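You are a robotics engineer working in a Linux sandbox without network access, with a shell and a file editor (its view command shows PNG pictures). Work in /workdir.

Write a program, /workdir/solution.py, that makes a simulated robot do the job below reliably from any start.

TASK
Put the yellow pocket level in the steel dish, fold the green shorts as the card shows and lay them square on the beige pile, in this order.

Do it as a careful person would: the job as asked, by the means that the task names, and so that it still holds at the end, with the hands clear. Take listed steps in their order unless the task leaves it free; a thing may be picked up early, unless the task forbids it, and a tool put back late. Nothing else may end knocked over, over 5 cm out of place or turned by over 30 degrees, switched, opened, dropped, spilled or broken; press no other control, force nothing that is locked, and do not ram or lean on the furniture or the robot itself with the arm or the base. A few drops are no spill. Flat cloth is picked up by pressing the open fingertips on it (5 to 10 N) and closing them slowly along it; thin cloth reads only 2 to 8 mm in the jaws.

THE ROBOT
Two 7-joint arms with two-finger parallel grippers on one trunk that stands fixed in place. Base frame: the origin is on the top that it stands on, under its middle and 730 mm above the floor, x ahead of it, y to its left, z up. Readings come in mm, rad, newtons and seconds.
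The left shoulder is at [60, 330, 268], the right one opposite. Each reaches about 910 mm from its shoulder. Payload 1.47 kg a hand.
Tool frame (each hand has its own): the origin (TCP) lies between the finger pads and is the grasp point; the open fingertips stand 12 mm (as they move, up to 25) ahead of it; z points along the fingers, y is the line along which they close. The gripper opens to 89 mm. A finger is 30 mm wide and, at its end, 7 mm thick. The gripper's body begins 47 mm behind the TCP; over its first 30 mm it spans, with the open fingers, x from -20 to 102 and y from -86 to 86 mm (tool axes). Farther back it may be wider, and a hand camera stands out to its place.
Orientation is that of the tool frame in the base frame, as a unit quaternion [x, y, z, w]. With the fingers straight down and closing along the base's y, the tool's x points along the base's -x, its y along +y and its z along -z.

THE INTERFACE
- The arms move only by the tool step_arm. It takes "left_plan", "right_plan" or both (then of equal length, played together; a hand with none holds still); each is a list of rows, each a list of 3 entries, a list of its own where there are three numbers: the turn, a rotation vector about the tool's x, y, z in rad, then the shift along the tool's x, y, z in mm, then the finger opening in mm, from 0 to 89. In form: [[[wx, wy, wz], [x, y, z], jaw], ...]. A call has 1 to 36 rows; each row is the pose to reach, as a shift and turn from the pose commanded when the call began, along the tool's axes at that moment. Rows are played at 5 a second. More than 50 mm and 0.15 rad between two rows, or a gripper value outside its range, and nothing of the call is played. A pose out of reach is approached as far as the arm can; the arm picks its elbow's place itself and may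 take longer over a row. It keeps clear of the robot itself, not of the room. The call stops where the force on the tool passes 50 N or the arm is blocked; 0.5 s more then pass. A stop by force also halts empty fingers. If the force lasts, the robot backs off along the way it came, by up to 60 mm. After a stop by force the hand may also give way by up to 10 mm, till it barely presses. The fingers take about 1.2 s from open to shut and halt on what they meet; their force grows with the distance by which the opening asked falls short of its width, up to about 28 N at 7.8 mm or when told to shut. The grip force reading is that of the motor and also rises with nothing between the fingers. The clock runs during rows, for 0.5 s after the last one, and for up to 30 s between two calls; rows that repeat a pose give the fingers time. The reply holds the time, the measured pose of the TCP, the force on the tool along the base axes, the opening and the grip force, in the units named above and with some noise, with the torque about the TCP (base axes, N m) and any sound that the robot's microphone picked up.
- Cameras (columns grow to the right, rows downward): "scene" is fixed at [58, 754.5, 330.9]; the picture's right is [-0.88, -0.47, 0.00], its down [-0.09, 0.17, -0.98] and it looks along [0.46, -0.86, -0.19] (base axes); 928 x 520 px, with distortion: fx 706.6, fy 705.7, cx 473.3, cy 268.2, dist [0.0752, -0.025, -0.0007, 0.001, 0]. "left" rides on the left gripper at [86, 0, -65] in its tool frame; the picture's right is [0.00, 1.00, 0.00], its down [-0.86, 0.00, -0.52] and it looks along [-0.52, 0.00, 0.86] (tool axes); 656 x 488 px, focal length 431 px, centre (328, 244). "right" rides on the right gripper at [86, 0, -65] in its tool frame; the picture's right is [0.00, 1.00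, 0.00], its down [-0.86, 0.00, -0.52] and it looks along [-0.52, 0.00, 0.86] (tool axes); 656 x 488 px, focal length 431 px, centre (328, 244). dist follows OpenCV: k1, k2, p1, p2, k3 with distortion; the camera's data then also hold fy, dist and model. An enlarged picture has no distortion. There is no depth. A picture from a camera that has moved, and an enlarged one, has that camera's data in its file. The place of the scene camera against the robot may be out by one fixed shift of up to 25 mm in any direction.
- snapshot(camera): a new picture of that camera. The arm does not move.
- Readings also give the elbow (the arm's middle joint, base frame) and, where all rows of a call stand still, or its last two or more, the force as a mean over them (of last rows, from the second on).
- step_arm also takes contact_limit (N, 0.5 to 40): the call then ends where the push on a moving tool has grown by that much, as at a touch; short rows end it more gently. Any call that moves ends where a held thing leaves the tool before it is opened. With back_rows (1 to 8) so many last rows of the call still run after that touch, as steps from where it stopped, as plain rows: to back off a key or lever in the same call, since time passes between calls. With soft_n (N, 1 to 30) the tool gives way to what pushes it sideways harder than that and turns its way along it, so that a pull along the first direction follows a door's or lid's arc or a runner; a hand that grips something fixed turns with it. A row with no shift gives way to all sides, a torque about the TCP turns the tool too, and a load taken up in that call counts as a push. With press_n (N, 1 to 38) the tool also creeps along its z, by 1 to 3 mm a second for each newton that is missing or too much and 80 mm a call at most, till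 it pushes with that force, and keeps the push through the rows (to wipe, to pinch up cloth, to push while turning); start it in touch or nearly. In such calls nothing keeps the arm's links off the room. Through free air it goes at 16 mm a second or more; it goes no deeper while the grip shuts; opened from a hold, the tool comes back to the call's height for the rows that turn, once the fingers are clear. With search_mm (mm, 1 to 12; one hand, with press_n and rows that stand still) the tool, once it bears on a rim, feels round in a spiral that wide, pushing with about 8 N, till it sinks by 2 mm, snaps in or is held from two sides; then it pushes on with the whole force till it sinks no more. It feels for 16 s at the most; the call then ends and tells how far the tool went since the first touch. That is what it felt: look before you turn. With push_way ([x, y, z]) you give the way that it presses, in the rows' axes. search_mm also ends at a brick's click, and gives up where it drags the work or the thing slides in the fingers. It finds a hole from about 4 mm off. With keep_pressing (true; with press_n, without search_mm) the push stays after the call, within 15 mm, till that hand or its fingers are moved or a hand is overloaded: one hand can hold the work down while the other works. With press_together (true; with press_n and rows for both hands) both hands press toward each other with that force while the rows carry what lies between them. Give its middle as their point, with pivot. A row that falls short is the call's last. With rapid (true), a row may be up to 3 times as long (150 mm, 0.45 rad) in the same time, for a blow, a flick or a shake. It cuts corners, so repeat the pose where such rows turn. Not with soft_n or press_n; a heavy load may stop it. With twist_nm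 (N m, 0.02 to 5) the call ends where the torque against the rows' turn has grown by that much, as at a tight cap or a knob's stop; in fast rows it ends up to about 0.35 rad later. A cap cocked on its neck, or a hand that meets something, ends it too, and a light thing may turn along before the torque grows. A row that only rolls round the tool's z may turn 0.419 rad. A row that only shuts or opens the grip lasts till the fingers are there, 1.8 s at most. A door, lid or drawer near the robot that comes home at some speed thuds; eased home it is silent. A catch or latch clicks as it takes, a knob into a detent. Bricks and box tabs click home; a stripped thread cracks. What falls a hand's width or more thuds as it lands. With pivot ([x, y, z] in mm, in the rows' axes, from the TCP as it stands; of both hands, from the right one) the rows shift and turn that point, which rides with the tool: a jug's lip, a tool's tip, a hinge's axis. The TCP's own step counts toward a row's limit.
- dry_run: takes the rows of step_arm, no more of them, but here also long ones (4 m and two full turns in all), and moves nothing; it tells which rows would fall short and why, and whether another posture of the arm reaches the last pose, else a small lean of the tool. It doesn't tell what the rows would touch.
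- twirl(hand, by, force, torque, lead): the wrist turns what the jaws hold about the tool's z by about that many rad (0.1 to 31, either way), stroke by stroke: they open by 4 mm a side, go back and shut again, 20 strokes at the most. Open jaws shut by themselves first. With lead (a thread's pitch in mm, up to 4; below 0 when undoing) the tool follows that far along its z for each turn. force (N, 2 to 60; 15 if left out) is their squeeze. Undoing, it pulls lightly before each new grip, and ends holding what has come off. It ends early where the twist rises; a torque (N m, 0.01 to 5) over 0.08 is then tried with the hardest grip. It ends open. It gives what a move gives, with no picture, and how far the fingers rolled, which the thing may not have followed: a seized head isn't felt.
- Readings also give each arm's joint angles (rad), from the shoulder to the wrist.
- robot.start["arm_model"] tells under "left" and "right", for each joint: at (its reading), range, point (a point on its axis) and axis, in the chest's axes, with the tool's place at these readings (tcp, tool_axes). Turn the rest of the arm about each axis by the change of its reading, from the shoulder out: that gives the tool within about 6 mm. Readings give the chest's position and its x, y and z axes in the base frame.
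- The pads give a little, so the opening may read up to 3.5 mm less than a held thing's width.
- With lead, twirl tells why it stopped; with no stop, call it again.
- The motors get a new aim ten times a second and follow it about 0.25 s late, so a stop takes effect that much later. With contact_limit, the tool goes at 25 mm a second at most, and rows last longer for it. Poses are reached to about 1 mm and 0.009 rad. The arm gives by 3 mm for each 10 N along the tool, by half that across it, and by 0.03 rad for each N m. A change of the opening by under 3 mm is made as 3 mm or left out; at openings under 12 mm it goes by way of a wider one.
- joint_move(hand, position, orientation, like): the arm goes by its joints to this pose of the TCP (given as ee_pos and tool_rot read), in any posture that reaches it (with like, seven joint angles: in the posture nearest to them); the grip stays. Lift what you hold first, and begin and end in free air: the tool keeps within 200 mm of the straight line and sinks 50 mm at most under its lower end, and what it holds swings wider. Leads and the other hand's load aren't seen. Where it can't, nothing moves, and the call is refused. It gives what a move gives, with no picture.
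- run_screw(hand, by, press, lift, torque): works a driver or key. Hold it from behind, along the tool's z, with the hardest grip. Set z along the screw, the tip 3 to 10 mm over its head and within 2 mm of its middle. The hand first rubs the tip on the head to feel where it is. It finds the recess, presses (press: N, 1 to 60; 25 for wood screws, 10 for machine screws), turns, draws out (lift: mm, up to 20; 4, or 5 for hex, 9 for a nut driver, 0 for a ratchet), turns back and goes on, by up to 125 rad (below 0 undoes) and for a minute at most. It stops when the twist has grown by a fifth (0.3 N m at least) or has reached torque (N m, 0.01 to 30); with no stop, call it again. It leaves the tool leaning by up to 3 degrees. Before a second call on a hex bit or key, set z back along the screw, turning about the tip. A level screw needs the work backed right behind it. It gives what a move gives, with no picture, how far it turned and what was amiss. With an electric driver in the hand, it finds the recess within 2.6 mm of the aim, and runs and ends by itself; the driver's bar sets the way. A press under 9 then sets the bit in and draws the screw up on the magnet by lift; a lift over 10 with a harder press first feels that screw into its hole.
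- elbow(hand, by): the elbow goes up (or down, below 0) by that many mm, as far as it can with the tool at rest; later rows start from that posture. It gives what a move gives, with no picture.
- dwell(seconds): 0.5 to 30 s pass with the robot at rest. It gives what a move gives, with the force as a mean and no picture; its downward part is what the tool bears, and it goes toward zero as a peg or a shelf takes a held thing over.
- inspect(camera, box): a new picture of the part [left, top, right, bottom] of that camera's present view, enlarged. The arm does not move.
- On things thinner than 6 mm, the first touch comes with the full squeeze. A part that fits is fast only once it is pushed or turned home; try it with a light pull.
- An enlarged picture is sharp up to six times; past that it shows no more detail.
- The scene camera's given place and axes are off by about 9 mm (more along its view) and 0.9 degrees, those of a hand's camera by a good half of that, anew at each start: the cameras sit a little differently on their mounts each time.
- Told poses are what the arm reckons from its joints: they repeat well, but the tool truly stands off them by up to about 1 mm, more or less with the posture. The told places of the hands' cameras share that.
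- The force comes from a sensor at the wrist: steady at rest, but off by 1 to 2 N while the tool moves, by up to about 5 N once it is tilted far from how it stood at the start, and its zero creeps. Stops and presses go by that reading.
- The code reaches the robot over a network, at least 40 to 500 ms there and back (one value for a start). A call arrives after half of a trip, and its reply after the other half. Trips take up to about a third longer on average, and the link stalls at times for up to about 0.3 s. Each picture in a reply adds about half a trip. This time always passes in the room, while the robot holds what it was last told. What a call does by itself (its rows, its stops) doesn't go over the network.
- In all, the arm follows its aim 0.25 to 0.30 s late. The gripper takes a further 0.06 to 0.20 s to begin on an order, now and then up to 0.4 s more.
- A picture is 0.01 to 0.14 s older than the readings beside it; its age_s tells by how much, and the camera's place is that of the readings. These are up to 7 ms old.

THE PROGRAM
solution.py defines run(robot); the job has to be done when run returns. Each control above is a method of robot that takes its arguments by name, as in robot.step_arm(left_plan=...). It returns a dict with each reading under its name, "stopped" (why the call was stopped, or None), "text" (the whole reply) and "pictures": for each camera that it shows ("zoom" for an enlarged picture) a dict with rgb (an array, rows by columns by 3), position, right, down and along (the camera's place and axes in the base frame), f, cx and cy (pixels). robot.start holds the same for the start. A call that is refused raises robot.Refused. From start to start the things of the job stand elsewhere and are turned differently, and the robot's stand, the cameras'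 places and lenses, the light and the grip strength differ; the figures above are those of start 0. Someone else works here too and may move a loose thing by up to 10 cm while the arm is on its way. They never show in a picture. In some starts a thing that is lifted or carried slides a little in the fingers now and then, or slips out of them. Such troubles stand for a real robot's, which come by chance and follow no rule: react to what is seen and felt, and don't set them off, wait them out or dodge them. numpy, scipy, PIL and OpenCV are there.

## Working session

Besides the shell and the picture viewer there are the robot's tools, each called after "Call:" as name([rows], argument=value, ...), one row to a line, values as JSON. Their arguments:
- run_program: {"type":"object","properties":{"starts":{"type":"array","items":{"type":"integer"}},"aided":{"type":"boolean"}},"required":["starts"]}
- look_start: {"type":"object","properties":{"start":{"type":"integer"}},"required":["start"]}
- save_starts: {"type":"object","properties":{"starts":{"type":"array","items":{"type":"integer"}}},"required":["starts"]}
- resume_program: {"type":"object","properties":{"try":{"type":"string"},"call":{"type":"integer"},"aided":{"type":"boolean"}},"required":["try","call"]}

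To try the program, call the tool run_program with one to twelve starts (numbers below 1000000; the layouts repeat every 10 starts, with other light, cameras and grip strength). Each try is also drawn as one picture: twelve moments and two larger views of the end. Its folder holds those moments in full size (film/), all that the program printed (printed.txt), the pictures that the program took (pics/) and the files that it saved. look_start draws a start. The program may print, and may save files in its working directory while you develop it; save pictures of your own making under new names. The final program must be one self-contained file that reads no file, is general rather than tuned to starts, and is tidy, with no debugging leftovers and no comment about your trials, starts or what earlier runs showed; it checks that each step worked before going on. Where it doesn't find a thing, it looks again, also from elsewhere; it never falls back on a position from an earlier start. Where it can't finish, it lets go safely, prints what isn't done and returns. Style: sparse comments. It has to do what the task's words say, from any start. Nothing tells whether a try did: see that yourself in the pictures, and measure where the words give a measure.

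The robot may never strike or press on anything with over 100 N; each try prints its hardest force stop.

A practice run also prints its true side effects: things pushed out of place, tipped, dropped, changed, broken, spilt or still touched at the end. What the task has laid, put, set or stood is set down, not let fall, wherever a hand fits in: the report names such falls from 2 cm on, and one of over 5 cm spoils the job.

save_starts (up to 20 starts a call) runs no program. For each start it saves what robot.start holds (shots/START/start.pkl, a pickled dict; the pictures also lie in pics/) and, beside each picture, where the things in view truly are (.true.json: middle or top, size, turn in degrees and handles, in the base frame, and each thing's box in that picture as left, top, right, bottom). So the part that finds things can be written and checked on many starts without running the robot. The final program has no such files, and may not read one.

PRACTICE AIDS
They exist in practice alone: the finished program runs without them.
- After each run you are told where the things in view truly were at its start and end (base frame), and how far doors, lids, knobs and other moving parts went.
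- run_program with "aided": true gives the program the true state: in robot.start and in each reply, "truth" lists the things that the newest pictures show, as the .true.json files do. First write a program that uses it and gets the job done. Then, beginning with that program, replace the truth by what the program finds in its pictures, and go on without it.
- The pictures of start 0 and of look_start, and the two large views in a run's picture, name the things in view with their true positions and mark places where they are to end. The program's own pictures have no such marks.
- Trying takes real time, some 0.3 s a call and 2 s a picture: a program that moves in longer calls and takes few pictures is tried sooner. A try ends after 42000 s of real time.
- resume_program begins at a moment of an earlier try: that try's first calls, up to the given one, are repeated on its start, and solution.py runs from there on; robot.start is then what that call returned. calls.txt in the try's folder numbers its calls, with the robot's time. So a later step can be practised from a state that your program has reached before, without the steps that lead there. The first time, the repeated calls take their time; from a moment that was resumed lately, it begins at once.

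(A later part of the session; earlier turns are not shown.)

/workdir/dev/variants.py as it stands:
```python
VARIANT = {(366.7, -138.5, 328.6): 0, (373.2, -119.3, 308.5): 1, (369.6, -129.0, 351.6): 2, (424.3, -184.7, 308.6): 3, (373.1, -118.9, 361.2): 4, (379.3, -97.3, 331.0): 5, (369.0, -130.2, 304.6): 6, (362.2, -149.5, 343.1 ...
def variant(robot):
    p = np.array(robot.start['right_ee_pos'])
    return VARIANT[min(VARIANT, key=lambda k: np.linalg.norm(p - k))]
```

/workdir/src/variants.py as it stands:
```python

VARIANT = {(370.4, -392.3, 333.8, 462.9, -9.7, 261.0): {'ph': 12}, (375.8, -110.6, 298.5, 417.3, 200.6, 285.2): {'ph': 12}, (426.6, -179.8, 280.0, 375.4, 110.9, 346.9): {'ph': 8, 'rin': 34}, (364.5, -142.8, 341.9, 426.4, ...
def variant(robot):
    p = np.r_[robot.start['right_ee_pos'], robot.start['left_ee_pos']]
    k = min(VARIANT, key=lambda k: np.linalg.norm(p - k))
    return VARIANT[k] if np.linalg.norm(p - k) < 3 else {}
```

```bash
cd /workdir; ls; wc -l src/*; cat build.py; cat src/a_geo.py
```

```text
__pycache__
build.py
dev
pics
runs
shots
solution.py
src
src_029
start0
tmp
  138 src/a_geo.py
  158 src/b_see.py
  118 src/c_cloth.py
  233 src/d_arms.py
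  193 src/e_site.py
  536 src/f_job.py
    6 src/variants.py
  107 src/z_dev.py
 1489 total
import sys,re,ast
parts=['a_geo','b_see','c_cloth','d_arms','e_site','f_job']
s=''.join(open(f'/workdir/src/{p}.py').read() for p in parts)
mode=sys.argv[1]
if mode=='final':
    s=''.join(l for l in s.splitlines(True) if not l.rstrip().endswith('#dev'))
    assert not re.search(r'\bV\.get|GHOST|pressing\(|\blog\(',s.replace('np.log(','')), re.findall(r'.*(?:V\.get|GHOST|pressing\(|[^.]\blog\().*',s)
else:
    s+=open('/workdir/src/z_dev.py').read()+open('/workdir/src/variants.py').read()
    if mode=='ghost': s=s.replace('\nGHOST = False','\nGHOST = True').replace('\nATTEMPTS = 2','\nATTEMPTS = 1')
ast.parse(s)
open('/workdir/solution.py','w').write(s); print('ok',len(s.splitlines()))
"""Puts the pocket level in the dish, then spreads and folds the shorts and lays them on the pile.

Lengths are in mm and angles in degrees, in the robot's base frame.
"""
from collections import namedtuple
from contextlib import suppress

import cv2
import numpy as np
from scipy.optimize import least_squares
from scipy.spatial import cKDTree
from scipy.spatial.transform import Rotation as Rot

HANDS = ("left", "right")
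OTHER = {"left": "right", "right": "left"}
SIDE = {"left": 1.0, "right": -1.0}
CAMERA_AT = np.array([86.0, 0.0, -65.0])
CAMERA_TILT = 31.15
WRIST, WRIST_OFFSET, WRIST_RANGE = 247.0, 76.0, (142.0, 638.0)
DOWN = np.array([0.0, 0.0, -1.0])
OPEN = 89.0
SAFE = 300.0
WORK_DEPTH = 590.0

LEVEL = np.array([80.0, 18.0, 31.0])
DISH = np.array([130.0, 100.0, 20.0])
CARD = np.array([160.0, 420.0])
CARD_LEAN = 0.62
PILE_TOP = 32.0
HOLD = 44.0
# Outline of a folded pair from the corner where its two folds meet: x toward the waistband, y to the left.
FOLDED = np.array([[0, 0], [-12, -265], [15, -281], [45, -290], [160, -306], [180, -300], [193, -286], [193, -210],
                   [212, -201], [248, -200], [264, -188], [266, 0]], float)
# Where the folded shorts' weight rests and how widely, and where the left hand holds them.
DRAG_CENTRE, DRAG_GYRATION = np.array([112.0, -125.0]), 150.0
FOLD_GRIP = np.array([27.0, -31.0])


class Trouble(Exception):
    """A step did not come out as it should; the job can be taken up again."""


# Geometry

def wrap(deg):
    return (deg + 180.0) % 360.0 - 180.0


def norm(v):
    return np.linalg.norm(v, axis=-1)


def unit(v):
    v = np.asarray(v, float)
    return v / (norm(v) + 1e-12)


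def perp(v):
    return np.array([-v[1], v[0]])


def angle(v):
    return float(np.degrees(np.arctan2(v[1], v[0])))


def way(deg):
    return np.array([np.cos(np.radians(deg)), np.sin(np.radians(deg))])


def at(xy, z):
    return np.array([xy[0], xy[1], z], float)


def turn(axis, deg):
    return Rot.from_euler(axis, deg, degrees=True).as_matrix()


def tool(heading):
    """Fingers straight down, with the camera on the `heading` side."""
    return turn("z", heading) @ np.diag([1.0, -1.0, -1.0])


def swung(R, toward, deg):
    """R with the fingertips swung toward a level direction."""
    return Rot.from_rotvec(np.radians(deg) * at(-perp(unit(toward)), 0)).as_matrix() @ R


def split(R):
    """The heading of a tool orientation and the rotation vector that swings it from straight down."""
    swing = Rot.align_vectors([R[:, 2]], [DOWN])[0]
    return angle(swing.inv().apply(R[:, 0])), swing.as_rotvec()


class Frame:
    """A place and a direction on the table."""

    def __init__(self, origin, yaw):
        self.origin, self.yaw = np.array(origin[:2], float), float(yaw)
        self.axes = np.array([way(yaw), way(yaw + 90)])

    def out(self, local):
        return self.origin + np.asarray(local, float) @ self.axes

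    def into(self, points):
        return (np.asarray(points, float) - self.origin) @ self.axes.T

    def beyond(self, points, size):
        """Signed distance of points from a box of that size centred here."""
        q = np.abs(self.into(points)) - np.asarray(size)[:2] / 2
        return norm(np.maximum(q, 0)) + np.minimum(q.max(-1), 0)


def resampled(polygon, step=2.0):
    ring = np.vstack([polygon, polygon[:1]])
    s = np.r_[0, np.cumsum(norm(np.diff(ring, axis=0)))]
    t = np.arange(0, s[-1], step)
    return np.stack([np.interp(t, s, ring[:, k]) for k in (0, 1)], 1)


def area(polygon):
    return cv2.contourArea(np.float32(polygon), True)


def middle(polygon):
    m = cv2.moments(np.float32(polygon))
    return np.array([m["m10"], m["m01"]]) / m["m00"]


def fitted(shape, outline, guess):
    """The frame near `guess` in which a shape lies best on an outline, and the typical distance left."""
    tree, points = cKDTree(outline), resampled(shape, 6.0)

    def miss(p):
        return tree.query(Frame(p[:2], p[2]).out(points))[0]

    fit = least_squares(miss, [*guess.origin, guess.yaw], loss="soft_l1", f_scale=3.0, x_scale=[1, 1, 0.3], max_nfev=60)
    return Frame(fit.x[:2], fit.x[2]), float(np.mean(fit.fun))
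```

```bash
cd /workdir; cat src/f_job.py
```

```text
# The job

Grip = namedtuple("Grip", "point heading jaw")
SURVEY = (("right", (300, -330)), ("left", (330, 80)), ("left", (300, 560)))
SEARCH = (("right", (200, -200)), ("right", (260, -580)), ("left", (430, 330)), ("left", (200, 680)), ("right", (440, -120)))


def fingertips(jaw):
    """How far the fingertips stand ahead of the TCP."""
    return 25 - 13 * (jaw / OPEN) ** 2


def heap_middle(view):
    heap = shorts_in(view, 30)
    return None if heap is None else middle(heap)


def level_middle(view):
    level = find_level(view)
    return level and level.origin


class Job:
    def __init__(self, robot):
        self.arms = Arms(robot)
        self.site = self.level = self.shorts_at = self.view = None

    def travel(self, goal):
        """Parks the idle hand and takes the others to their goals."""
        idle = {hand: parking(hand) for hand in HANDS if hand not in goal and not self.arms.holds(hand)}
        self.arms.travel({**idle, **goal})

    def look_down(self, xy, hand=None, height=660, heading=0):
        hand = hand or ("left" if xy[1] > -110 else "right")
        self.travel({hand: (*aimed(at(xy, height), heading), OPEN)})
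        self.view = self.arms.look(hand)
        return self.view

    def calibrate(self, hand, xy, locate):
        """Finds how a camera sits on its mount, from one thing seen with the hand turned two ways."""
        views = [self.look_down(xy, hand, 580, heading) for heading in (-SIDE[hand] * 90, 0)]
        places = [locate(view) for view in views]
        if all(place is not None for place in places):
            shift = np.linalg.solve((views[0].R[:2, :2] - views[1].R[:2, :2]).T, places[1] - places[0])
            log("calibrate", hand, shift, places, [v.pos for v in views])  #dev
            if norm(shift) < 18:
                self.arms.camera_shift[hand] += shift

    def survey(self):
        views, card, dish, pile = [], None, None, None
        for hand, xy in SURVEY + SEARCH:
            view = self.look_down(xy, hand)
            views.append(view)
            self.level = self.level or find_level(view)
            pile = pile or find_pile(view)
            dish = dish or find_dish(view, xy, 330)
            if self.shorts_at is None:
                self.shorts_at = heap_middle(view)
            if len(views) >= len(SURVEY):
                card = card or find_card(views[1:])
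            if card and dish and pile and self.level and self.shorts_at is not None:
                break
        log("survey", *map(fs, (card, dish, pile, self.level)), self.shorts_at)  #dev
        if not (card and dish and pile):
            raise Trouble("the card, the dish and the pile were not all found")
        self.site = Site(self.arms.chain, card, dish, pile)
        if self.shorts_at is not None:
            self.calibrate("left", np.clip(self.shorts_at, [310, 0], [380, 200]), heap_middle)
        if self.level:
            self.calibrate("right", np.clip(self.level.origin, [290, -450], [400, -150]), level_middle)

    # The level

    def seek(self, find, near, height):
        """Looks for a thing where it was last seen, then all over the table."""
        spots = [(None, np.maximum(near.origin, [260, -900]), height)] if near else []
        for hand, xy, z in spots + [(hand, xy, 660) for hand, xy in SURVEY[:2] + SEARCH]:
            found = find(self.look_down(xy, hand, z), xy)
            if found:
                return found
        return None

    def level_is_in(self):
        dish = self.seek(lambda view, xy: find_dish(view, xy, 260), self.site.dish, 470)
        if not dish:
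            raise Trouble("the dish is not to be seen")
        self.site.dish = dish
        self.level = find_level(self.view) or self.seek(lambda view, xy: find_level(view), self.level, 470)
        if not self.level:
            raise Trouble("the level is not to be seen")
        ends = self.level.out([[32, 0], [-32, 0]])
        log("level", fs(self.level), "dish", fs(dish), dish.beyond(ends, DISH)); tr(self, "level", "dish")  #dev
        return (dish.beyond(ends, DISH) < -2).all()

    def level_grip(self, heading):
        """The grip nearest the level's middle with both fingers on its side of the dish's rim, and the height for it."""
        level, dish = self.level, self.site.dish
        heading = min((level.yaw, level.yaw + 180), key=lambda h: abs(wrap(h - heading)))
        outside = np.sign(dish.beyond(level.origin, DISH))
        best = 6.0, Grip(level.origin, heading, 44), 47.0
        for shift in (0, 12, -12, 24, -24):
            for jaw in (48, 32):
                pads = [(shift + x, side * (jaw / 2 + y)) for x in (-15, 0, 15) for y in (0, 7) for side in (1, -1)]
                room = min((outside * dish.beyond(level.out(pads), DISH)).min(), 14) + 0.1 * (jaw - abs(shift))
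                if room > best[0]:
                    best = room, Grip(level.out([shift, 0]), heading, jaw), 29.0
        return best[1:]

    def level_way(self, hand, grip, z):
        """The goals that lift the level, carry it over the dish and set it down."""
        dish, shift = self.site.dish, (grip.point - self.level.origin) @ way(grip.heading)
        headings = sorted(dish.yaw + np.array([0, 180, 90, -90]),
                          key=lambda h: abs(self.arms.chain[hand].spin(dish.origin, h)) + 400 * abs(way(h) @ dish.axes[1]))
        held = self.arms.chain[hand].leaning(at(grip.point, z), tool(grip.heading))
        for heading in headings:
            spot, R = dish.origin + shift * way(heading), turn("z", heading - grip.heading) @ held
            goals = [{hand: (at(grip.point, z + 51), held)}, {hand: (at(spot, z + 51), R)}, {hand: (at(spot, z + 3),)}]
            if self.arms.reaches({hand: (at(grip.point, z), tool(grip.heading))}, *goals):
                return goals
        raise Trouble("the hand can't take the level to the dish")

    def over_level(self):
        """Brings a hand over the level from where it can take it to the dish."""
        chains, level = self.arms.chain, self.level
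        for hand in sorted(HANDS, key=lambda h: max(norm(f.origin - chains[h].shoulder[:2]) for f in (level, self.site.dish))):
            for heading in sorted((level.yaw, level.yaw + 180), key=lambda h: abs(chains[hand].spin(level.origin, h))):
                grip, z = self.level_grip(heading)
                with suppress(Trouble):
                    self.hover({hand: grip._replace(jaw=OPEN)}, 130)
                    self.level_way(hand, grip, z)
                    return hand, heading
        raise Trouble("no hand reaches the level")

    def move_level(self, slack):
        """Takes the level to the dish, or back again if it comes to rest on the rim."""
        arms = self.arms
        for _ in range(4):
            hand, heading = self.over_level()
            seen, before = find_level(arms.look(hand)), self.level
            if not seen:
                return
            self.level = seen
            if norm(seen.origin - before.origin) < 20:
                break
        grip, z = self.level_grip(heading)
        lift, across, down = self.level_way(hand, grip, z)
        if not arms.go({hand: (at(grip.point, 64), tool(grip.heading), grip.jaw)}, hold=1):
            return
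        arms.lower(hand, z, 6)
        if arms.pos(hand)[2] < z + 8:
            arms.go({hand: (None, None, 0)}, hold=1)
        note(self, "level gripped")  #dev
        if 12 < arms.gap(hand) < 38 and arms.holds(hand):
            arms.go(lift, across, step=30, hold=1)
            if arms.gap(hand) > 12:
                arms.lower(hand, down[hand][0][2], 4)
            if arms.gap(hand) > 12 and arms.pos(hand)[2] > z + 13 + slack:
                arms.go(across, lift, step=30, hold=1)
                arms.lower(hand, z, 4)
            self.level = Frame(arms.pos(hand), 0)
        note(self, "level carried")  #dev
        arms.go({hand: (None, None, max(arms.gap(hand), 18) + 14)}, {hand: (arms.pos(hand) + [0, 0, 60],)})

    def put_level(self):
        for slack in (0, 0, 5, 10, 10, 10):
            if self.level_is_in():
                return
            self.move_level(slack)
        if not self.level_is_in():
            raise Trouble("the level won't go into the dish")

    # Handling cloth

    def hover(self, grips, height=170):
        self.travel({hand: (at(grip.point, height), tool(grip.heading), grip.jaw) for hand, grip in grips.items()})
        if not self.arms.ready_for({hand: (at(grip.point, self.site.floor(grip.point) + 28),) for hand, grip in grips.items()}):
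            raise Trouble("the hands can't get down to their grips")

    def hover_any(self, choices, height=170):
        """Goes to the first of several sets of grips that the hands can get to."""
        for grips in choices:
            with suppress(Trouble):
                self.hover(grips, height)
                return grips
        raise Trouble("the hands can't get to their grips")

    def touch(self, grips, press, thick=0):
        """Sets the fingertips down on cloth."""
        arms = self.arms
        low = {hand: (at(g.point, self.site.floor(g.point) + fingertips(g.jaw) + 11 + thick), tool(g.heading), g.jaw) for hand, g in grips.items()}
        arms.go({hand: (p + [0, 0, 48], R, jaw) for hand, (p, R, jaw) in low.items()}, low)
        self.bear(list(grips), press)

    def bear(self, hands, press, share=0.6):
        arms = self.arms
        if GHOST: return  #dev
        for _ in range(3):
            arms.play({hand: [(*arms.told[hand], arms.jaw[hand])] * 3 for hand in hands}, press_n=press)
            note(self, "touch")  #dev
            if all(arms.force(hand)[2] > share * press for hand in hands):
                break

    def pinch(self, grips, press=8, thick=0):
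        arms = self.arms
        for _ in range(2):
            self.touch(grips, press, thick)
            rows = {}
            for hand, grip in grips.items():
                p, R = arms.told[hand]
                jaws = [*np.linspace(grip.jaw, 14, 8)[1:], 0, 0, 0]
                rows[hand] = [(p + 0.6 * (k % 2 == 0) * R[:, 0], R, jaw) for k, jaw in enumerate(jaws)]
            if GHOST: arms.play(rows); return  #dev
            arms.play(rows, press_n=press)
            note(self, "pinched")  #dev
            grips = {hand: grip for hand, grip in grips.items() if not arms.holds(hand)}
            if not grips:
                return
            arms.go({hand: (arms.pos(hand) + [0, 0, 45],) for hand in grips})
            grips = {hand: grip._replace(jaw=min(grip.jaw + 14, OPEN)) for hand, grip in grips.items()}
            press += 2
        raise Trouble("the fingers caught no cloth")

    def handiest(self, grip):
        """A grip for either hand and either way round, the easiest first."""
        choices = []
        for hand in HANDS:
            chain = self.arms.chain[hand]
            for spin in (chain.spin(grip.point, grip.heading + flip) for flip in (0, 180)):
                heading = chain.bearing(grip.point) + spin
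                choices.append((self.site.strain(hand, grip.point, heading) + abs(spin) / 200, {hand: grip._replace(heading=heading)}))
        return [grips for _, grips in sorted(choices, key=lambda choice: choice[0])]

    def stroke(self, grip, shift, press, by=0.0, thick=0):
        """Slides cloth along under the fingertips."""
        arms = self.arms
        (hand, grip), = self.hover_any(self.handiest(grip), 120).items()
        self.touch({hand: grip}, press, thick)
        arms.go({hand: (arms.pos(hand) + at(shift, 0), tool(grip.heading + by))}, step=12, hold=1, **pressing(press))
        note(self, "stroked")  #dev
        arms.go({hand: (arms.pos(hand) + [0, 0, 45],)})

    def goals(self, frame, stations):
        arms = self.arms
        goals = [{hand: (at(frame.out(s[:2]), s[2]), tool(frame.yaw + s[3])) for hand, s in station.items()} for station in stations]
        if any(arms.pos(hand)[2] < 100 < goal[0][2] for hand, goal in goals[0].items()):
            goals.insert(0, {hand: (at(arms.pos(hand), max(arms.pos(hand)[2], 115)),) for hand in goals[0]})
        return goals

    def room_for(self, lay, frames=None):
        """The best frame in which the arms can carry out a lay."""
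        tried = []
        for frame in frames or self.site.places(lay):
            if self.arms.reaches(*self.goals(frame, lay.stations)):
                return frame
            tried.append(frame)
        return tried[0]

    def carry(self, frame, stations, step=44):
        arms, goals = self.arms, self.goals(frame, stations)
        reached = arms.go(*goals, step=step, hold=1)
        note(self, "carried")  #dev
        if not all(arms.holds(hand) for hand in stations[0]):
            raise Trouble("the cloth slipped out of the fingers")
        if not reached and any(norm(arms.pos(hand) - goal[0]) > 40 for hand, goal in goals[-1].items()):
            raise Trouble("the hands were held up")

    def spacing(self):
        return norm(self.arms.pos("left") - self.arms.pos("right"))

    def hang_and_lay(self, make_lay, span, most, step):
        """Lifts the cloth with both hands, draws them apart till it is taut, and lays it down."""
        frame = self.room_for(make_lay(most))
        self.carry(frame, make_lay(span).stations[:1])
        while span < most:
            tension = (self.arms.force("right") - self.arms.force("left")) @ unit(self.arms.pos("left") - self.arms.pos("right")) / 2
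            if tension > 1.1:
                break
            span = min(span + step, most)
            self.carry(frame, make_lay(span).stations[:1])
        glance(self)  #dev
        self.carry(frame, make_lay(span).stations[1:2], 36)
        self.carry(frame, make_lay(span).stations[2:], 40)
        return frame

    def release(self, hands, jaw=44, back=60):
        arms = self.arms
        arms.go({hand: (None, None, jaw) for hand in hands}, {hand: (arms.pos(hand) - back * arms.told[hand][1][:, 2],) for hand in hands}, step=30)

    def let_go(self):
        """Sets down whatever the hands hold, over free table, and lifts them."""
        arms = self.arms
        holding = [hand for hand in HANDS if arms.holds(hand)]
        if holding and self.site and any(arms.pos(hand)[2] > 120 for hand in holding):
            with suppress(Trouble):
                self.travel({})
                self.carry(self.room_for(loose_lay(holding)), loose_lay(holding).stations, 30)
        if holding:
            self.release(holding)
        arms.go({hand: (at(arms.pos(hand), max(arms.pos(hand)[2], SAFE)), None, OPEN) for hand in HANDS})

    def outline_below(self, xy, hand=None, height=680, z=6):
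        outline = shorts_in(self.look_down(xy, hand, height), z)
        outline = ghost_outline(self, outline)  #dev
        if outline is None:
            raise Trouble("the shorts are not where they should be")
        return outline

    def whole_outline(self, xy, z=6, height=680):
        """Looks at the shorts till all of them are in view."""
        for spot in (xy, *(xy for _, xy in SURVEY + SEARCH)):
            for _ in range(3):
                outline = shorts_in(self.look_down(np.clip(spot, [170, -600], [420, 700]), None, height), z)
                outline = ghost_outline(self, outline)  #dev
                if outline is None:
                    break
                self.shorts_at = spot = middle(outline)
                if self.view.shows(outline, z).mean() > 0.97:
                    break
            if outline is not None:
                return outline
        raise Trouble("the shorts are not to be seen")

    # Spreading

    def corner_grips(self, hand, corner):
        """Grips on a corner, the handiest first."""
        point, ahead, behind = corner
        if abs(ahead @ behind) < 0.6:
            grips = [Grip(point + 22 * edge + 18 * side * perp(edge), angle(edge), 54) for edge, side in ((ahead, 1), (behind, -1))]
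        else:
            inward = unit(perp(ahead) - perp(behind) + ahead + behind)
            grips = [Grip(point + 27 * inward, angle(inward) + flip, 46) for flip in (0, 180)]
        return sorted(grips, key=lambda grip: abs(self.arms.chain[hand].spin(grip.point, grip.heading)))

    def closer_look(self, hand, corner):
        outline = shorts_in(self.arms.look(hand), 5, 2000)
        if GHOST: return corner  #dev
        seen = outline is not None and corner_near(outline, corner.point)
        if not seen:
            raise Trouble("the corner is no longer there")
        log("   corner", hand, corner.point, "->", seen.point, "%.0f" % np.degrees(np.arccos(seen.ahead @ seen.behind)))  #dev
        return seen

    def take_corner(self, hand, corner):
        heading = self.hover_any({hand: grip} for grip in self.corner_grips(hand, corner))[hand].heading
        grips = self.corner_grips(hand, self.closer_look(hand, corner))
        self.pinch({hand: min(grips, key=lambda grip: abs(wrap(grip.heading - heading)))})

    def untangle(self, outline):
        """Hanging by one corner brings out the next: from the waist to one hem, then to the other, and back to the waist."""
        site = self.site
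        corners = [outermost(outline, direction) for direction in (0, 40, -40, 90, -90, 180)]
        corner = next((c for c in corners if site.clear(c.point)), corners[0])
        hand = "right" if site.strain("right", corner.point) < 12 else "left"
        self.take_corner(hand, corner)
        for _ in range(3):
            other, side = OTHER[hand], SIDE[hand]
            self.travel({})
            frame = self.room_for(trail_lay(hand))
            self.carry(frame, trail_lay(hand).stations)
            ghost(self, "T", frame, side)  #dev
            outline = self.outline_below(frame.out([0, -side * 70]), other, 480)
            keep(self, "T", outline)  #dev
            self.take_corner(other, outermost(outline, frame.yaw - side * 90))
            frame = self.hang_and_lay(lambda span: diagonal_lay(hand, span), min(self.spacing(), 480), 480, 40)
            self.release([hand])
            ghost(self, "B", frame, side)  #dev
            outline = self.outline_below(frame.out([-190, side * 40]), hand, 620)
            keep(self, "B", outline)  #dev
            if find_waist(outline, frame.yaw + 180):
                self.release([other])
                return middle(outline)
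            corner = outermost(outline, frame.yaw + 180 - side * 30)
            x, y = frame.into(corner.point)
            if x < -160 and side * y > -40 and site.clear(corner.point):
                self.take_corner(hand, corner)
                frame = self.hang_and_lay(hem_lay, min(self.spacing(), 480), 480, 40)
                self.release(HANDS)
                ghost(self, "H", frame)  #dev
                return frame.out([230, 0])
            hand = other
        raise Trouble("no hem corner came free")

    def waist_grips(self, corners):
        """Grips on the two ends of the waistband, with each camera toward the other hand."""
        chord, grips = unit(corners[1].point - corners[0].point), []
        for corner, edge, side in ((corners[0], corners[0].ahead, 1), (corners[1], corners[1].behind, -1)):
            edge = edge if side * edge @ chord > 0.75 else side * chord
            grips.append(Grip(corner.point + 22 * edge + V.get("winset", 22) * side * perp(edge), angle(edge), 56))
        return grips

    def lay_by_waist(self, corners):
        hands = HANDS if corners[0].point[1] > corners[1].point[1] else HANDS[::-1]
        self.hover(dict(zip(hands, self.waist_grips(corners))))
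        corners = [self.closer_look(hand, corner) for hand, corner in zip(hands, corners)]
        self.pinch(dict(zip(hands, self.waist_grips(corners))))
        frame = self.hang_and_lay(waist_lay, min(self.spacing(), 310) - 10, 335, 12)
        self.release(HANDS)
        ghost(self, "C", frame)  #dev
        return frame

    def spread(self):
        """Returns a frame on the waistband of the flat shorts, and their inner hem corners in it."""
        outline = self.whole_outline(self.shorts_at)
        keep(self, "A", outline)  #dev
        for _ in range(6):
            waist = next(filter(None, (find_waist(outline, direction) for direction in (0, -35, 35, 180))), None)
            if not waist or not all(self.site.clear(corner.point) for corner in waist):
                outline = self.whole_outline(self.untangle(outline))
                keep(self, "H", outline)  #dev
                continue
            frame = self.lay_by_waist(waist)
            outline = self.whole_outline(frame.out([-235, 0]))
            keep(self, "C", outline)  #dev
            waist = find_waist(outline, frame.yaw)
            if waist:
                body = Frame((waist[0].point + waist[1].point) / 2, angle(waist[1].point - waist[0].point) - 90)
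                hems = inner_hems(self.view, body)
                hems = ghost_hems(hems)  #dev
                widths = np.abs([span_at(body.into(outline), x) for x in (-200, -330)])
                log("spread", fs(body), "area %.0f" % area(outline), "widths", widths.ravel(), "hems", None if hems is None else hems.ravel())  #dev
                if hems is not None and area(outline) > 155000 and widths.min() > 150:
                    return body, hems
        raise Trouble("the shorts won't lie flat")

    # Folding

    def leg_on_leg(self, body, hems):
        """Lifts the shorts by their centre line, so that the legs hang together, and lays them down so."""
        for _ in range(2):
            (x_left, y_left), (x_right, y_right) = hems
            if y_left - y_right < 40 and abs(x_left - x_right) < 14:
                break
            side = 1 if x_left > x_right else -1
            if abs(x_left - x_right) < 14:
                side = min((side, -side), key=lambda s: self.site.strain("left", body.out(hems[::s][1] + [24, 0])) // 3)
            short, long = hems[::side]
            start, end = body.out(short + [32, side * 32]), body.out(long + [32, side * 48])
            self.stroke(Grip(start, body.yaw, 20), end - start, V.get("slide", 5))
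            self.hover({"left": Grip(body.out(long + [30, 0]), body.yaw, OPEN)}, 210)
            hems = inner_hems(self.arms.look("left"), body, long[1] + side * 8)
            hems = ghost_hems(hems, True); log("   hems", None if hems is None else hems.ravel())  #dev
            if hems is None:
                raise Trouble("the hems have got out of shape")
        hem = body.out([hems[:, 0].max() + 24, hems[:, 1].mean()])
        grips = {"left": Grip(hem, body.yaw, np.clip(hems[0, 1] - hems[1, 1] + 48, 60, OPEN)), "right": Grip(body.out([-V.get("cinset", 26), 0]), body.yaw + 180, 48)}
        self.hover(grips, 120)
        self.pinch(grips)
        frame = self.hang_and_lay(centre_lay, self.spacing() + 10, 450, 14)
        self.release(HANDS)
        ghost(self, "D", frame)  #dev
        return frame

    def take_fold(self, frame):
        """Pinches the shorts at both ends of the second fold, and tells where the right hand is from the left one."""
        outline = self.whole_outline(frame.out([-10, -110]), 8, 620)
        edge = folded_edge(outline, frame.yaw)
        local = edge.into(outline)
        length, width = -local[:, 0].min(), -span_at(local, -275)[0]
        keep(self, "D", outline); log("leg on leg", fs(edge), "length %.0f width %.0f area %.0f" % (length, width, area(outline)), np.array([span_at(local, x) for x in (-30, -150, -275, -400)]).ravel())  #dev
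        if not (440 < length < 512 and 225 < width < 295 and 95000 < area(outline) < 135000 and abs(span_at(local, -400)[1]) < 50):
            raise Trouble("the legs don't lie on each other")
        left, right = np.array([-V.get("line", 266), -26.0]), np.array([-V.get("line", 266) - V.get("skew", 7), V.get("rin", 42) - width])
        grips = {hand: Grip(edge.out(point), edge.yaw + 90, V.get("djaw", 76)) for hand, point in zip(HANDS, (left, right))}
        self.hover(grips, 120)
        self.pinch(grips, 9, 6)
        return right - left

    def halve(self, frame):
        """Lets the shorts hang from the second fold, lays them down with the waist on top and draws them square on the pile."""
        arms, site = self.arms, self.site
        site.pile = find_pile(self.look_down(site.pile.out(middle(FOLDED)), "left", 560 + PILE_TOP)) or site.pile
        lay = half_lay(self.take_fold(frame))
        arms.go({hand: (at(arms.pos(hand), lay.stations[0][hand][2]),) for hand in HANDS}, step=40)
        held = lay.stations[-1]
        tracks = list(site.tracks(lay))
        together, alone = next((track for track in tracks
                                if arms.reaches(*self.goals(track[0][0], lay.stations), *self.goals(track[0][-1], [held]))), tracks[0])
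        log("track", *map(fs, (together[0], alone[0], site.pile)))  #dev
        self.carry(together[0], lay.stations[:2], 32)
        glance(self)  #dev
        self.carry(together[0], lay.stations[2:], 36)
        if norm(together[0].origin - alone[0].origin) > 6:  #dev
            glance(self)  #dev
        self.draw(together, held)
        arms.go({"right": (at(arms.pos("right"), site.floor(arms.pos("right")[:2]) + HOLD),)})
        arrived = norm(alone[0].origin - site.pile.origin) < 3
        self.release(HANDS if arrived else ["right"], back=40)
        arms.go({"right": (arms.pos("right") + [120, -170, 50],)})
        if not arrived:
            glance(self)  #dev
            self.draw(alone, {"left": held["left"]})
            self.release(["left"])
        ghost(self, "F", site.pile)  #dev
        frame, outline = self.folded_pose(site.pile, PILE_TOP + 12)
        experiments(self, frame, outline)  #dev

    def draw(self, frames, station):
        self.arms.go(*(self.goals(frame, [station])[0] for frame in frames[1:]), step=20, hold=1)
        note(self, "drawn")  #dev
        if not all(self.arms.holds(hand) for hand in station):
            raise Trouble("the cloth slipped out of the fingers")

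    def folded_pose(self, guess, z):
        outline = self.whole_outline(guess.out(middle(FOLDED)), z, 560)
        frame, miss = fitted(FOLDED, outline, guess)
        frame = Frame(frame.out(box_edges(outline, frame).mean(0)), frame.yaw)
        keep(self, "F", outline, frame.out(FOLDED), self.site.pile.out(FOLDED), z=z); log("folded", fs(frame), "miss %.1f" % miss, "own", np.array(misfit(outline, frame)), "pile", fs(self.site.pile), np.array(misfit(outline, self.site.pile)), "offset", self.site.pile.into(frame.origin), "box", box_edges(outline, frame).ravel(), "on pile", box_edges(outline, self.site.pile).ravel())  #dev
        if miss > 14:
            raise Trouble("the folded shorts are out of shape")
        return frame, outline

    def fold(self):
        for _ in range(ATTEMPTS):
            try:
                return self.halve(self.leg_on_leg(*self.spread()))
            except (Trouble, self.arms.robot.Refused) as why:
                print("Starting the shorts over:", why)
                log("TROUBLE", why)  #dev
                self.let_go()
        raise Trouble("the shorts are not folded neatly on the pile")


def run(robot):
    setup(robot)  #dev
    job = Job(robot)
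    try:
        job.survey()
        job.put_level()
        job.fold()
        job.put_level()
    except (Trouble, robot.Refused) as why:
        print("Not done:", why)
    job.let_go()
```

```bash
cd /workdir; cat src/b_see.py src/c_cloth.py
```

```text
# Pictures

class View:
    """A hand camera's picture, with its colours taken relative to the bare table."""

    def __init__(self, picture, shift=(0, 0)):
        self.rgb = np.asarray(picture["rgb"])
        self.R = np.array([picture["right"], picture["down"], picture["along"]], float)
        self.pos = picture["position"] + np.asarray(shift) @ self.R[:2]
        self.f = float(picture["f"])
        self.c = np.array([picture["cx"], picture["cy"]], float) - 0.5
        im = cv2.GaussianBlur(self.rgb.astype(np.float32), (0, 0), 1.0) + 6
        red, blue, light = np.log(im[..., 0] / im[..., 1]), np.log(im[..., 2] / im[..., 1]), im.mean(-1)
        plain = (np.abs(red) < 0.25) & (np.abs(blue) < 0.25) & (light < 250)
        if plain.sum() < 500:
            plain[:] = True
        plain &= light >= np.percentile(light[plain], 60)
        self.red, self.blue = red - np.median(red[plain]), blue - np.median(blue[plain])
        self.light = light / np.median(light[plain])

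    def green(self):
        shade = np.clip(-self.blue - 0.4, 0, 1)
        return ((-self.red - 0.4 * self.blue > 0.1) & (self.red < 0.06 * shade - 0.005) & (self.blue < -0.09)
                & (self.light > 0.2 + 0.12 * self.blue))

    def beige(self):
        return (self.red > 0.03) & (self.blue < -0.1) & (self.blue > -0.75) & (self.light > 0.25)

    def yellow(self):
        return (self.blue < -0.75) & (self.light > 0.3) & ((self.red > 0.03) | (self.light > 0.45))

    def pixel(self, points):
        q = (np.asarray(points, float) - self.pos) @ self.R.T
        return q[..., :2] / np.maximum(q[..., 2:], 1e-3) * self.f + self.c

    def shows(self, points, z, margin=4):
        px = self.pixel(np.c_[points, np.full(len(points), z)])
        return (px > margin).all(1) & (px < np.array(self.rgb.shape[1::-1]) - 1 - margin).all(1)

    def ray(self, px):
        d = (np.asarray(px, float) - self.c) / self.f
        return np.concatenate([d, np.ones_like(d[..., :1])], -1) @ self.R

    def on_level(self, px, z):
        d = self.ray(px)
        return (self.pos + d * (z - self.pos[2]) / np.minimum(d[..., 2:], -0.1))[..., :2]

    def from_above(self, image, grid, z):
        px = self.pixel(np.dstack([grid, np.full(grid.shape[:2], z)])).astype(np.float32)
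        return cv2.remap(image.astype(np.float32), px[..., 0], px[..., 1], cv2.INTER_LINEAR, borderMode=cv2.BORDER_REPLICATE)

    def outlines(self, mask, z):
        """Counter-clockwise outlines of a mask's patches as they lie at height z, the largest first."""
        mask = cv2.morphologyEx(mask.astype(np.uint8), cv2.MORPH_OPEN, np.ones((3, 3)))
        mask = cv2.morphologyEx(mask, cv2.MORPH_CLOSE, np.ones((5, 5)))
        found = []
        for contour in cv2.findContours(mask, cv2.RETR_EXTERNAL, cv2.CHAIN_APPROX_NONE)[0]:
            if cv2.contourArea(contour) > 60:
                outline = resampled(self.on_level(contour[:, 0], z))
                found.append(outline if area(outline) > 0 else outline[::-1])
        return sorted(found, key=area, reverse=True)


def grid_about(centre, half, step):
    s = np.arange(-half, half + step / 2, step)
    return np.asarray(centre[:2]) + np.dstack(np.meshgrid(s, s))


def find_level(view):
    strong = view.yellow()
    if strong.sum() < 60:
        return None
    lit = view.light > 0.55 * np.percentile(view.light[strong], 90)
    glossy = (view.red > 0.05) & (view.blue < -0.3)
    for mask in ((strong | glossy) & lit, strong & lit):
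        labels = cv2.connectedComponents(cv2.morphologyEx(mask.astype(np.uint8), cv2.MORPH_CLOSE, np.ones((7, 7))))[1]
        seeded = np.flatnonzero(np.bincount(labels[strong & lit & (view.red < 0.22)]) > 40)
        for outline in view.outlines(np.isin(labels, seeded[seeded > 0]), LEVEL[2] * 0.6):
            centre, size, yaw = cv2.minAreaRect(np.float32(outline))
            if 62 < max(size) < 118 and 11 < min(size) < 52 and centre[0] > -50 and view.shows(outline, LEVEL[2] * 0.6).all():
                return Frame(centre, yaw if size[0] > size[1] else yaw + 90)
    return None


def find_dish(view, centre, half):
    """The rectangle of the dish's size whose four sides stand out most from a plain surround."""
    step = 2.0
    grid = grid_about(centre, half + 100, step)
    grey = cv2.GaussianBlur(view.from_above(np.log(view.light), grid, DISH[2]), (0, 0), 0.8)
    slope = np.dstack([cv2.Sobel(grey, cv2.CV_32F, 1, 0), cv2.Sobel(grey, cv2.CV_32F, 0, 1)]) / 8
    slope *= view.shows(grid.reshape(-1, 2), DISH[2]).reshape(grey.shape + (1,))
    tinted = view.from_above(view.green() | view.beige(), grid, DISH[2])
    around = grid_about((0, 0), 100, step)

    def mean_over(image, where):
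        return cv2.matchTemplate(np.float32(image), np.float32(where / where.sum()), cv2.TM_CCORR)

    best = 0.0, None
    for yaw in range(0, 180, 5):
        frame = Frame((0, 0), yaw)
        local, off = frame.into(around), frame.beyond(around, DISH)
        sides = []
        for k in (0, 1):
            across = np.minimum(np.abs(slope @ frame.axes[k]), 0.2)
            for sign in (1, -1):
                side = (np.abs(sign * local[..., k] - DISH[k] / 2 + 1) < 4) & (np.abs(local[..., 1 - k]) < DISH[1 - k] / 2 - 12)
                sides.append(mean_over(across, side))
        score = np.prod(np.maximum(sides, 1e-4), axis=0) ** 0.25
        score -= mean_over(np.minimum(norm(slope), 0.2), (off > 14) & (off < 26)) + 0.1 * mean_over(tinted, off < 0)
        r, c = np.unravel_index(np.argmax(score), score.shape)
        if score[r, c] > best[0]:
            best = score[r, c], Frame(grid[r + len(around) // 2, c + len(around) // 2], yaw)
    log("   dish score %.3f" % best[0])  #dev
    return best[1] if best[0] > 0.07 and norm(best[1].origin) > 110 else None


def find_pile(view):
    for outline in view.outlines(view.beige(), PILE_TOP)[:3]:
        if not 45000 < area(outline) < 90000:
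            continue
        guesses = [Frame(middle(outline) - Frame((0, 0), yaw).out(middle(FOLDED)), yaw) for yaw in range(0, 360, 45)]
        frame, miss = min((fitted(FOLDED, outline, guess) for guess in guesses), key=lambda fit: fit[1])
        log("   pile miss %.1f" % miss)  #dev
        if miss < 9:
            return Frame(frame.origin, wrap(frame.yaw))
    return None


def find_card(views):
    """The footprint of the leaning card, from its lines of print."""
    rays = []
    for view in views:
        light = view.rgb.astype(np.float32).mean(-1) + 6
        paper = cv2.morphologyEx(light, cv2.MORPH_CLOSE, np.ones((1, 9)))
        tinted = cv2.dilate((view.blue < -0.2).astype(np.uint8), np.ones((9, 9))) > 0
        white, depth = (paper * view.light > 0.4 * light) & ~tinted, 1 - light / paper
        ink = white & (depth > max(0.1, 6 * np.median(depth[white]) if white.any() else 0))
        dense = cv2.blur(ink.astype(np.float32), (31, 25)) > 0.08
        count, labels = cv2.connectedComponents(dense.astype(np.uint8))
        for label in range(1, count):
            px = np.argwhere(ink & (labels == label))[:, ::-1]
            if len(px) > 600 and np.ptp(view.on_level(px, 0), axis=0).max() > 210 and view.on_level(px, 0)[:, 0].min() > 300:
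                rays.append((view, px))
    if not rays:
        return None
    view, px = max(rays, key=lambda found: len(found[1]))
    low = view.on_level(px, 15)
    rays = [(view, px) for view, px in rays if abs(np.median(view.on_level(px, 15)[:, 1]) - np.median(low[:, 1])) < 0.7 * CARD[1]]
    yaw = max(np.arange(-30, 30, 0.5), key=lambda a: (np.histogram(low @ way(a), np.arange(0, 1200, 3))[0] ** 2).sum())
    front = np.percentile(low @ way(yaw), 1) - 15
    normal, along = at(way(yaw), -CARD_LEAN), []
    for view, px in rays:
        d = view.ray(px)
        along.append((view.pos + d * ((front - view.pos @ normal) / (d @ normal))[:, None])[:, :2] @ way(yaw + 90))
    right = min(np.percentile(a, 0.5) for a in along) - 25
    return Frame(Frame((0, 0), yaw).out(np.array([front, right]) + CARD / 2), yaw)


# The shorts' outline

Corner = namedtuple("Corner", "point ahead behind")  # with the ways of its two edges, counter-clockwise


def shorts_in(view, z=6, least=20000):
    outlines = view.outlines(view.green(), z)
    return outlines[0] if outlines and area(outlines[0]) > least else None


def bends(outline, k=12):
    a, b = outline - np.roll(outline, k, 0), np.roll(outline, -k, 0) - outline
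    return np.degrees(np.arctan2(a[:, 0] * b[:, 1] - a[:, 1] * b[:, 0], (a * b).sum(1)))


def corner_at(outline, i):
    ahead, behind = (unit(np.diff(outline.take([i + 4 * s, i + 25 * s], 0, mode="wrap"), axis=0)[0]) for s in (1, -1))
    return Corner(outline[i], ahead, behind)


def corner_near(outline, point, reach=25):
    near = norm(outline - point) < reach
    return corner_at(outline, int(np.argmax(np.where(near, bends(outline), -999)))) if near.any() else None


def outermost(outline, direction):
    return corner_near(outline, outline[np.argmax(outline @ way(direction))])


def sharp_bends(outline, least=38):
    bend = bends(outline)
    return np.flatnonzero((bend > least) & (bend >= np.max([np.roll(bend, k) for k in range(-10, 11)], axis=0)))


def bow(outline, i, j):
    """How far the outline between two of its points lies inside their chord."""
    part = outline.take(np.arange(i, i + (j - i) % len(outline) + 1), 0, mode="wrap")
    return (part - outline[i]) @ perp(unit(outline[j] - outline[i]))


def crotch(outline):
    """The way in which the gap between the legs opens, if one shows."""
    hull = np.sort(cv2.convexHull(np.float32(outline), returnPoints=False).ravel())
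    i, j = max(zip(hull, np.roll(hull, -1)), key=lambda ends: bow(outline, *ends).max())
    return perp(unit(outline[i] - outline[j])) if bow(outline, i, j).max() > 85 else None


def find_waist(outline, direction):
    """The corners, counter-clockwise, of a waistband that lies open on one side of the outline."""
    bend, n, legs, best = bends(outline), len(outline), crotch(outline), None
    for i in sharp_bends(outline, 30):
        for j in sharp_bends(outline, 30):
            chord = outline[j] - outline[i]
            inward = perp(unit(chord))
            if not 295 < norm(chord) < 380 or inward @ way(direction) > -0.7 or legs is not None and inward @ legs < 0.72:
                continue
            sag = np.abs(bow(outline, i, j)).max()
            seams = min(unit(outline[(i - 55) % n] - outline[i]) @ inward, unit(outline[(j + 55) % n] - outline[j]) @ inward)
            score = bend[i] + bend[j] - sag
            if sag < 42 and seams > 0.7 and (best is None or score > best[0]):
                best = score, (corner_at(outline, i), corner_at(outline, j))


def inside(outline, points):
    contour = np.float32(outline)
    return np.array([cv2.pointPolygonTest(contour, (float(x), float(y)), False) > 0 for x, y in points])


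def inner_hems(view, body, seam=0.0):
    """The legs' inner hem corners, left then right, in a frame on the waistband that points away from the legs."""
    along, across = np.arange(-540.0, -340.0, 2.0), seam + np.arange(-130.0, 131.0, 2.0)
    grid = body.out(np.dstack(np.meshgrid(along, across, indexing="ij")))
    cloth = cv2.medianBlur((view.from_above(view.green(), grid, 4) > 0.5).astype(np.uint8), 5) > 0
    ends = np.where(cloth.any(0), along[cloth.argmax(0)], 0)
    hem = max(np.percentile(ends[side], 20) for side in (across > seam + 40, across < seam - 40))
    bare = across[ends > hem + 34]
    runs = [run for run in np.split(bare, np.flatnonzero(np.diff(bare) > 3) + 1) if len(run)]
    gap = min(runs, key=lambda run: np.abs(run - seam).min()) if runs else [seam]
    strips = [(ends[np.abs(across - edge - side * 26) < 12], edge) for side, edge in ((1, gap[-1]), (-1, gap[0]))]
    if hem > -385 or not all(len(strip) and np.median(strip) < -385 for strip, _ in strips):
        return None
    return np.array([[np.median(strip), edge] for strip, edge in strips])


def folded_edge(outline, yaw):
    """A frame on the far end of the straight edge of shorts that lie leg on leg, pointing to the waist."""
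    frame = Frame(middle(outline), yaw)
    for _ in range(4):
        local = frame.into(outline)
        top = np.percentile(local[:, 0], 94)
        stations = np.arange(top - 260, top - 40, 10)
        edge = [local[np.abs(local[:, 0] - s) < 5, 1].max(initial=-500) for s in stations]
        slope, offset = np.polyfit(stations, edge, 1)
        frame = Frame(frame.out([top, offset + slope * top]), frame.yaw + np.degrees(np.arctan(slope)))
    return frame


def span_at(local, x):
    """The right and left ends of an outline's cross-section."""
    band = local[np.abs(local[:, 0] - x) < 8, 1]
    return (band.min(), band.max()) if len(band) else (0.0, 0.0)


def box_edges(outline, frame):
    """Where the lowest and the highest x and y of an outline lie from those of a folded pair in that frame."""
    local = frame.into(outline)
    return np.array([local.min(0) - FOLDED.min(0), local.max(0) - FOLDED.max(0)])


def misfit(outline, frame):
    """How far an outline sticks out beyond a folded pair in that frame, and how far it stays short of one."""
    local, shape = frame.into(outline), resampled(FOLDED)
    beyond = cKDTree(shape).query(local)[0] * ~inside(shape, local)
    short = cKDTree(local).query(shape)[0] * ~inside(local, shape)
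    return np.percentile(beyond, 99), np.percentile(short, 99)
```

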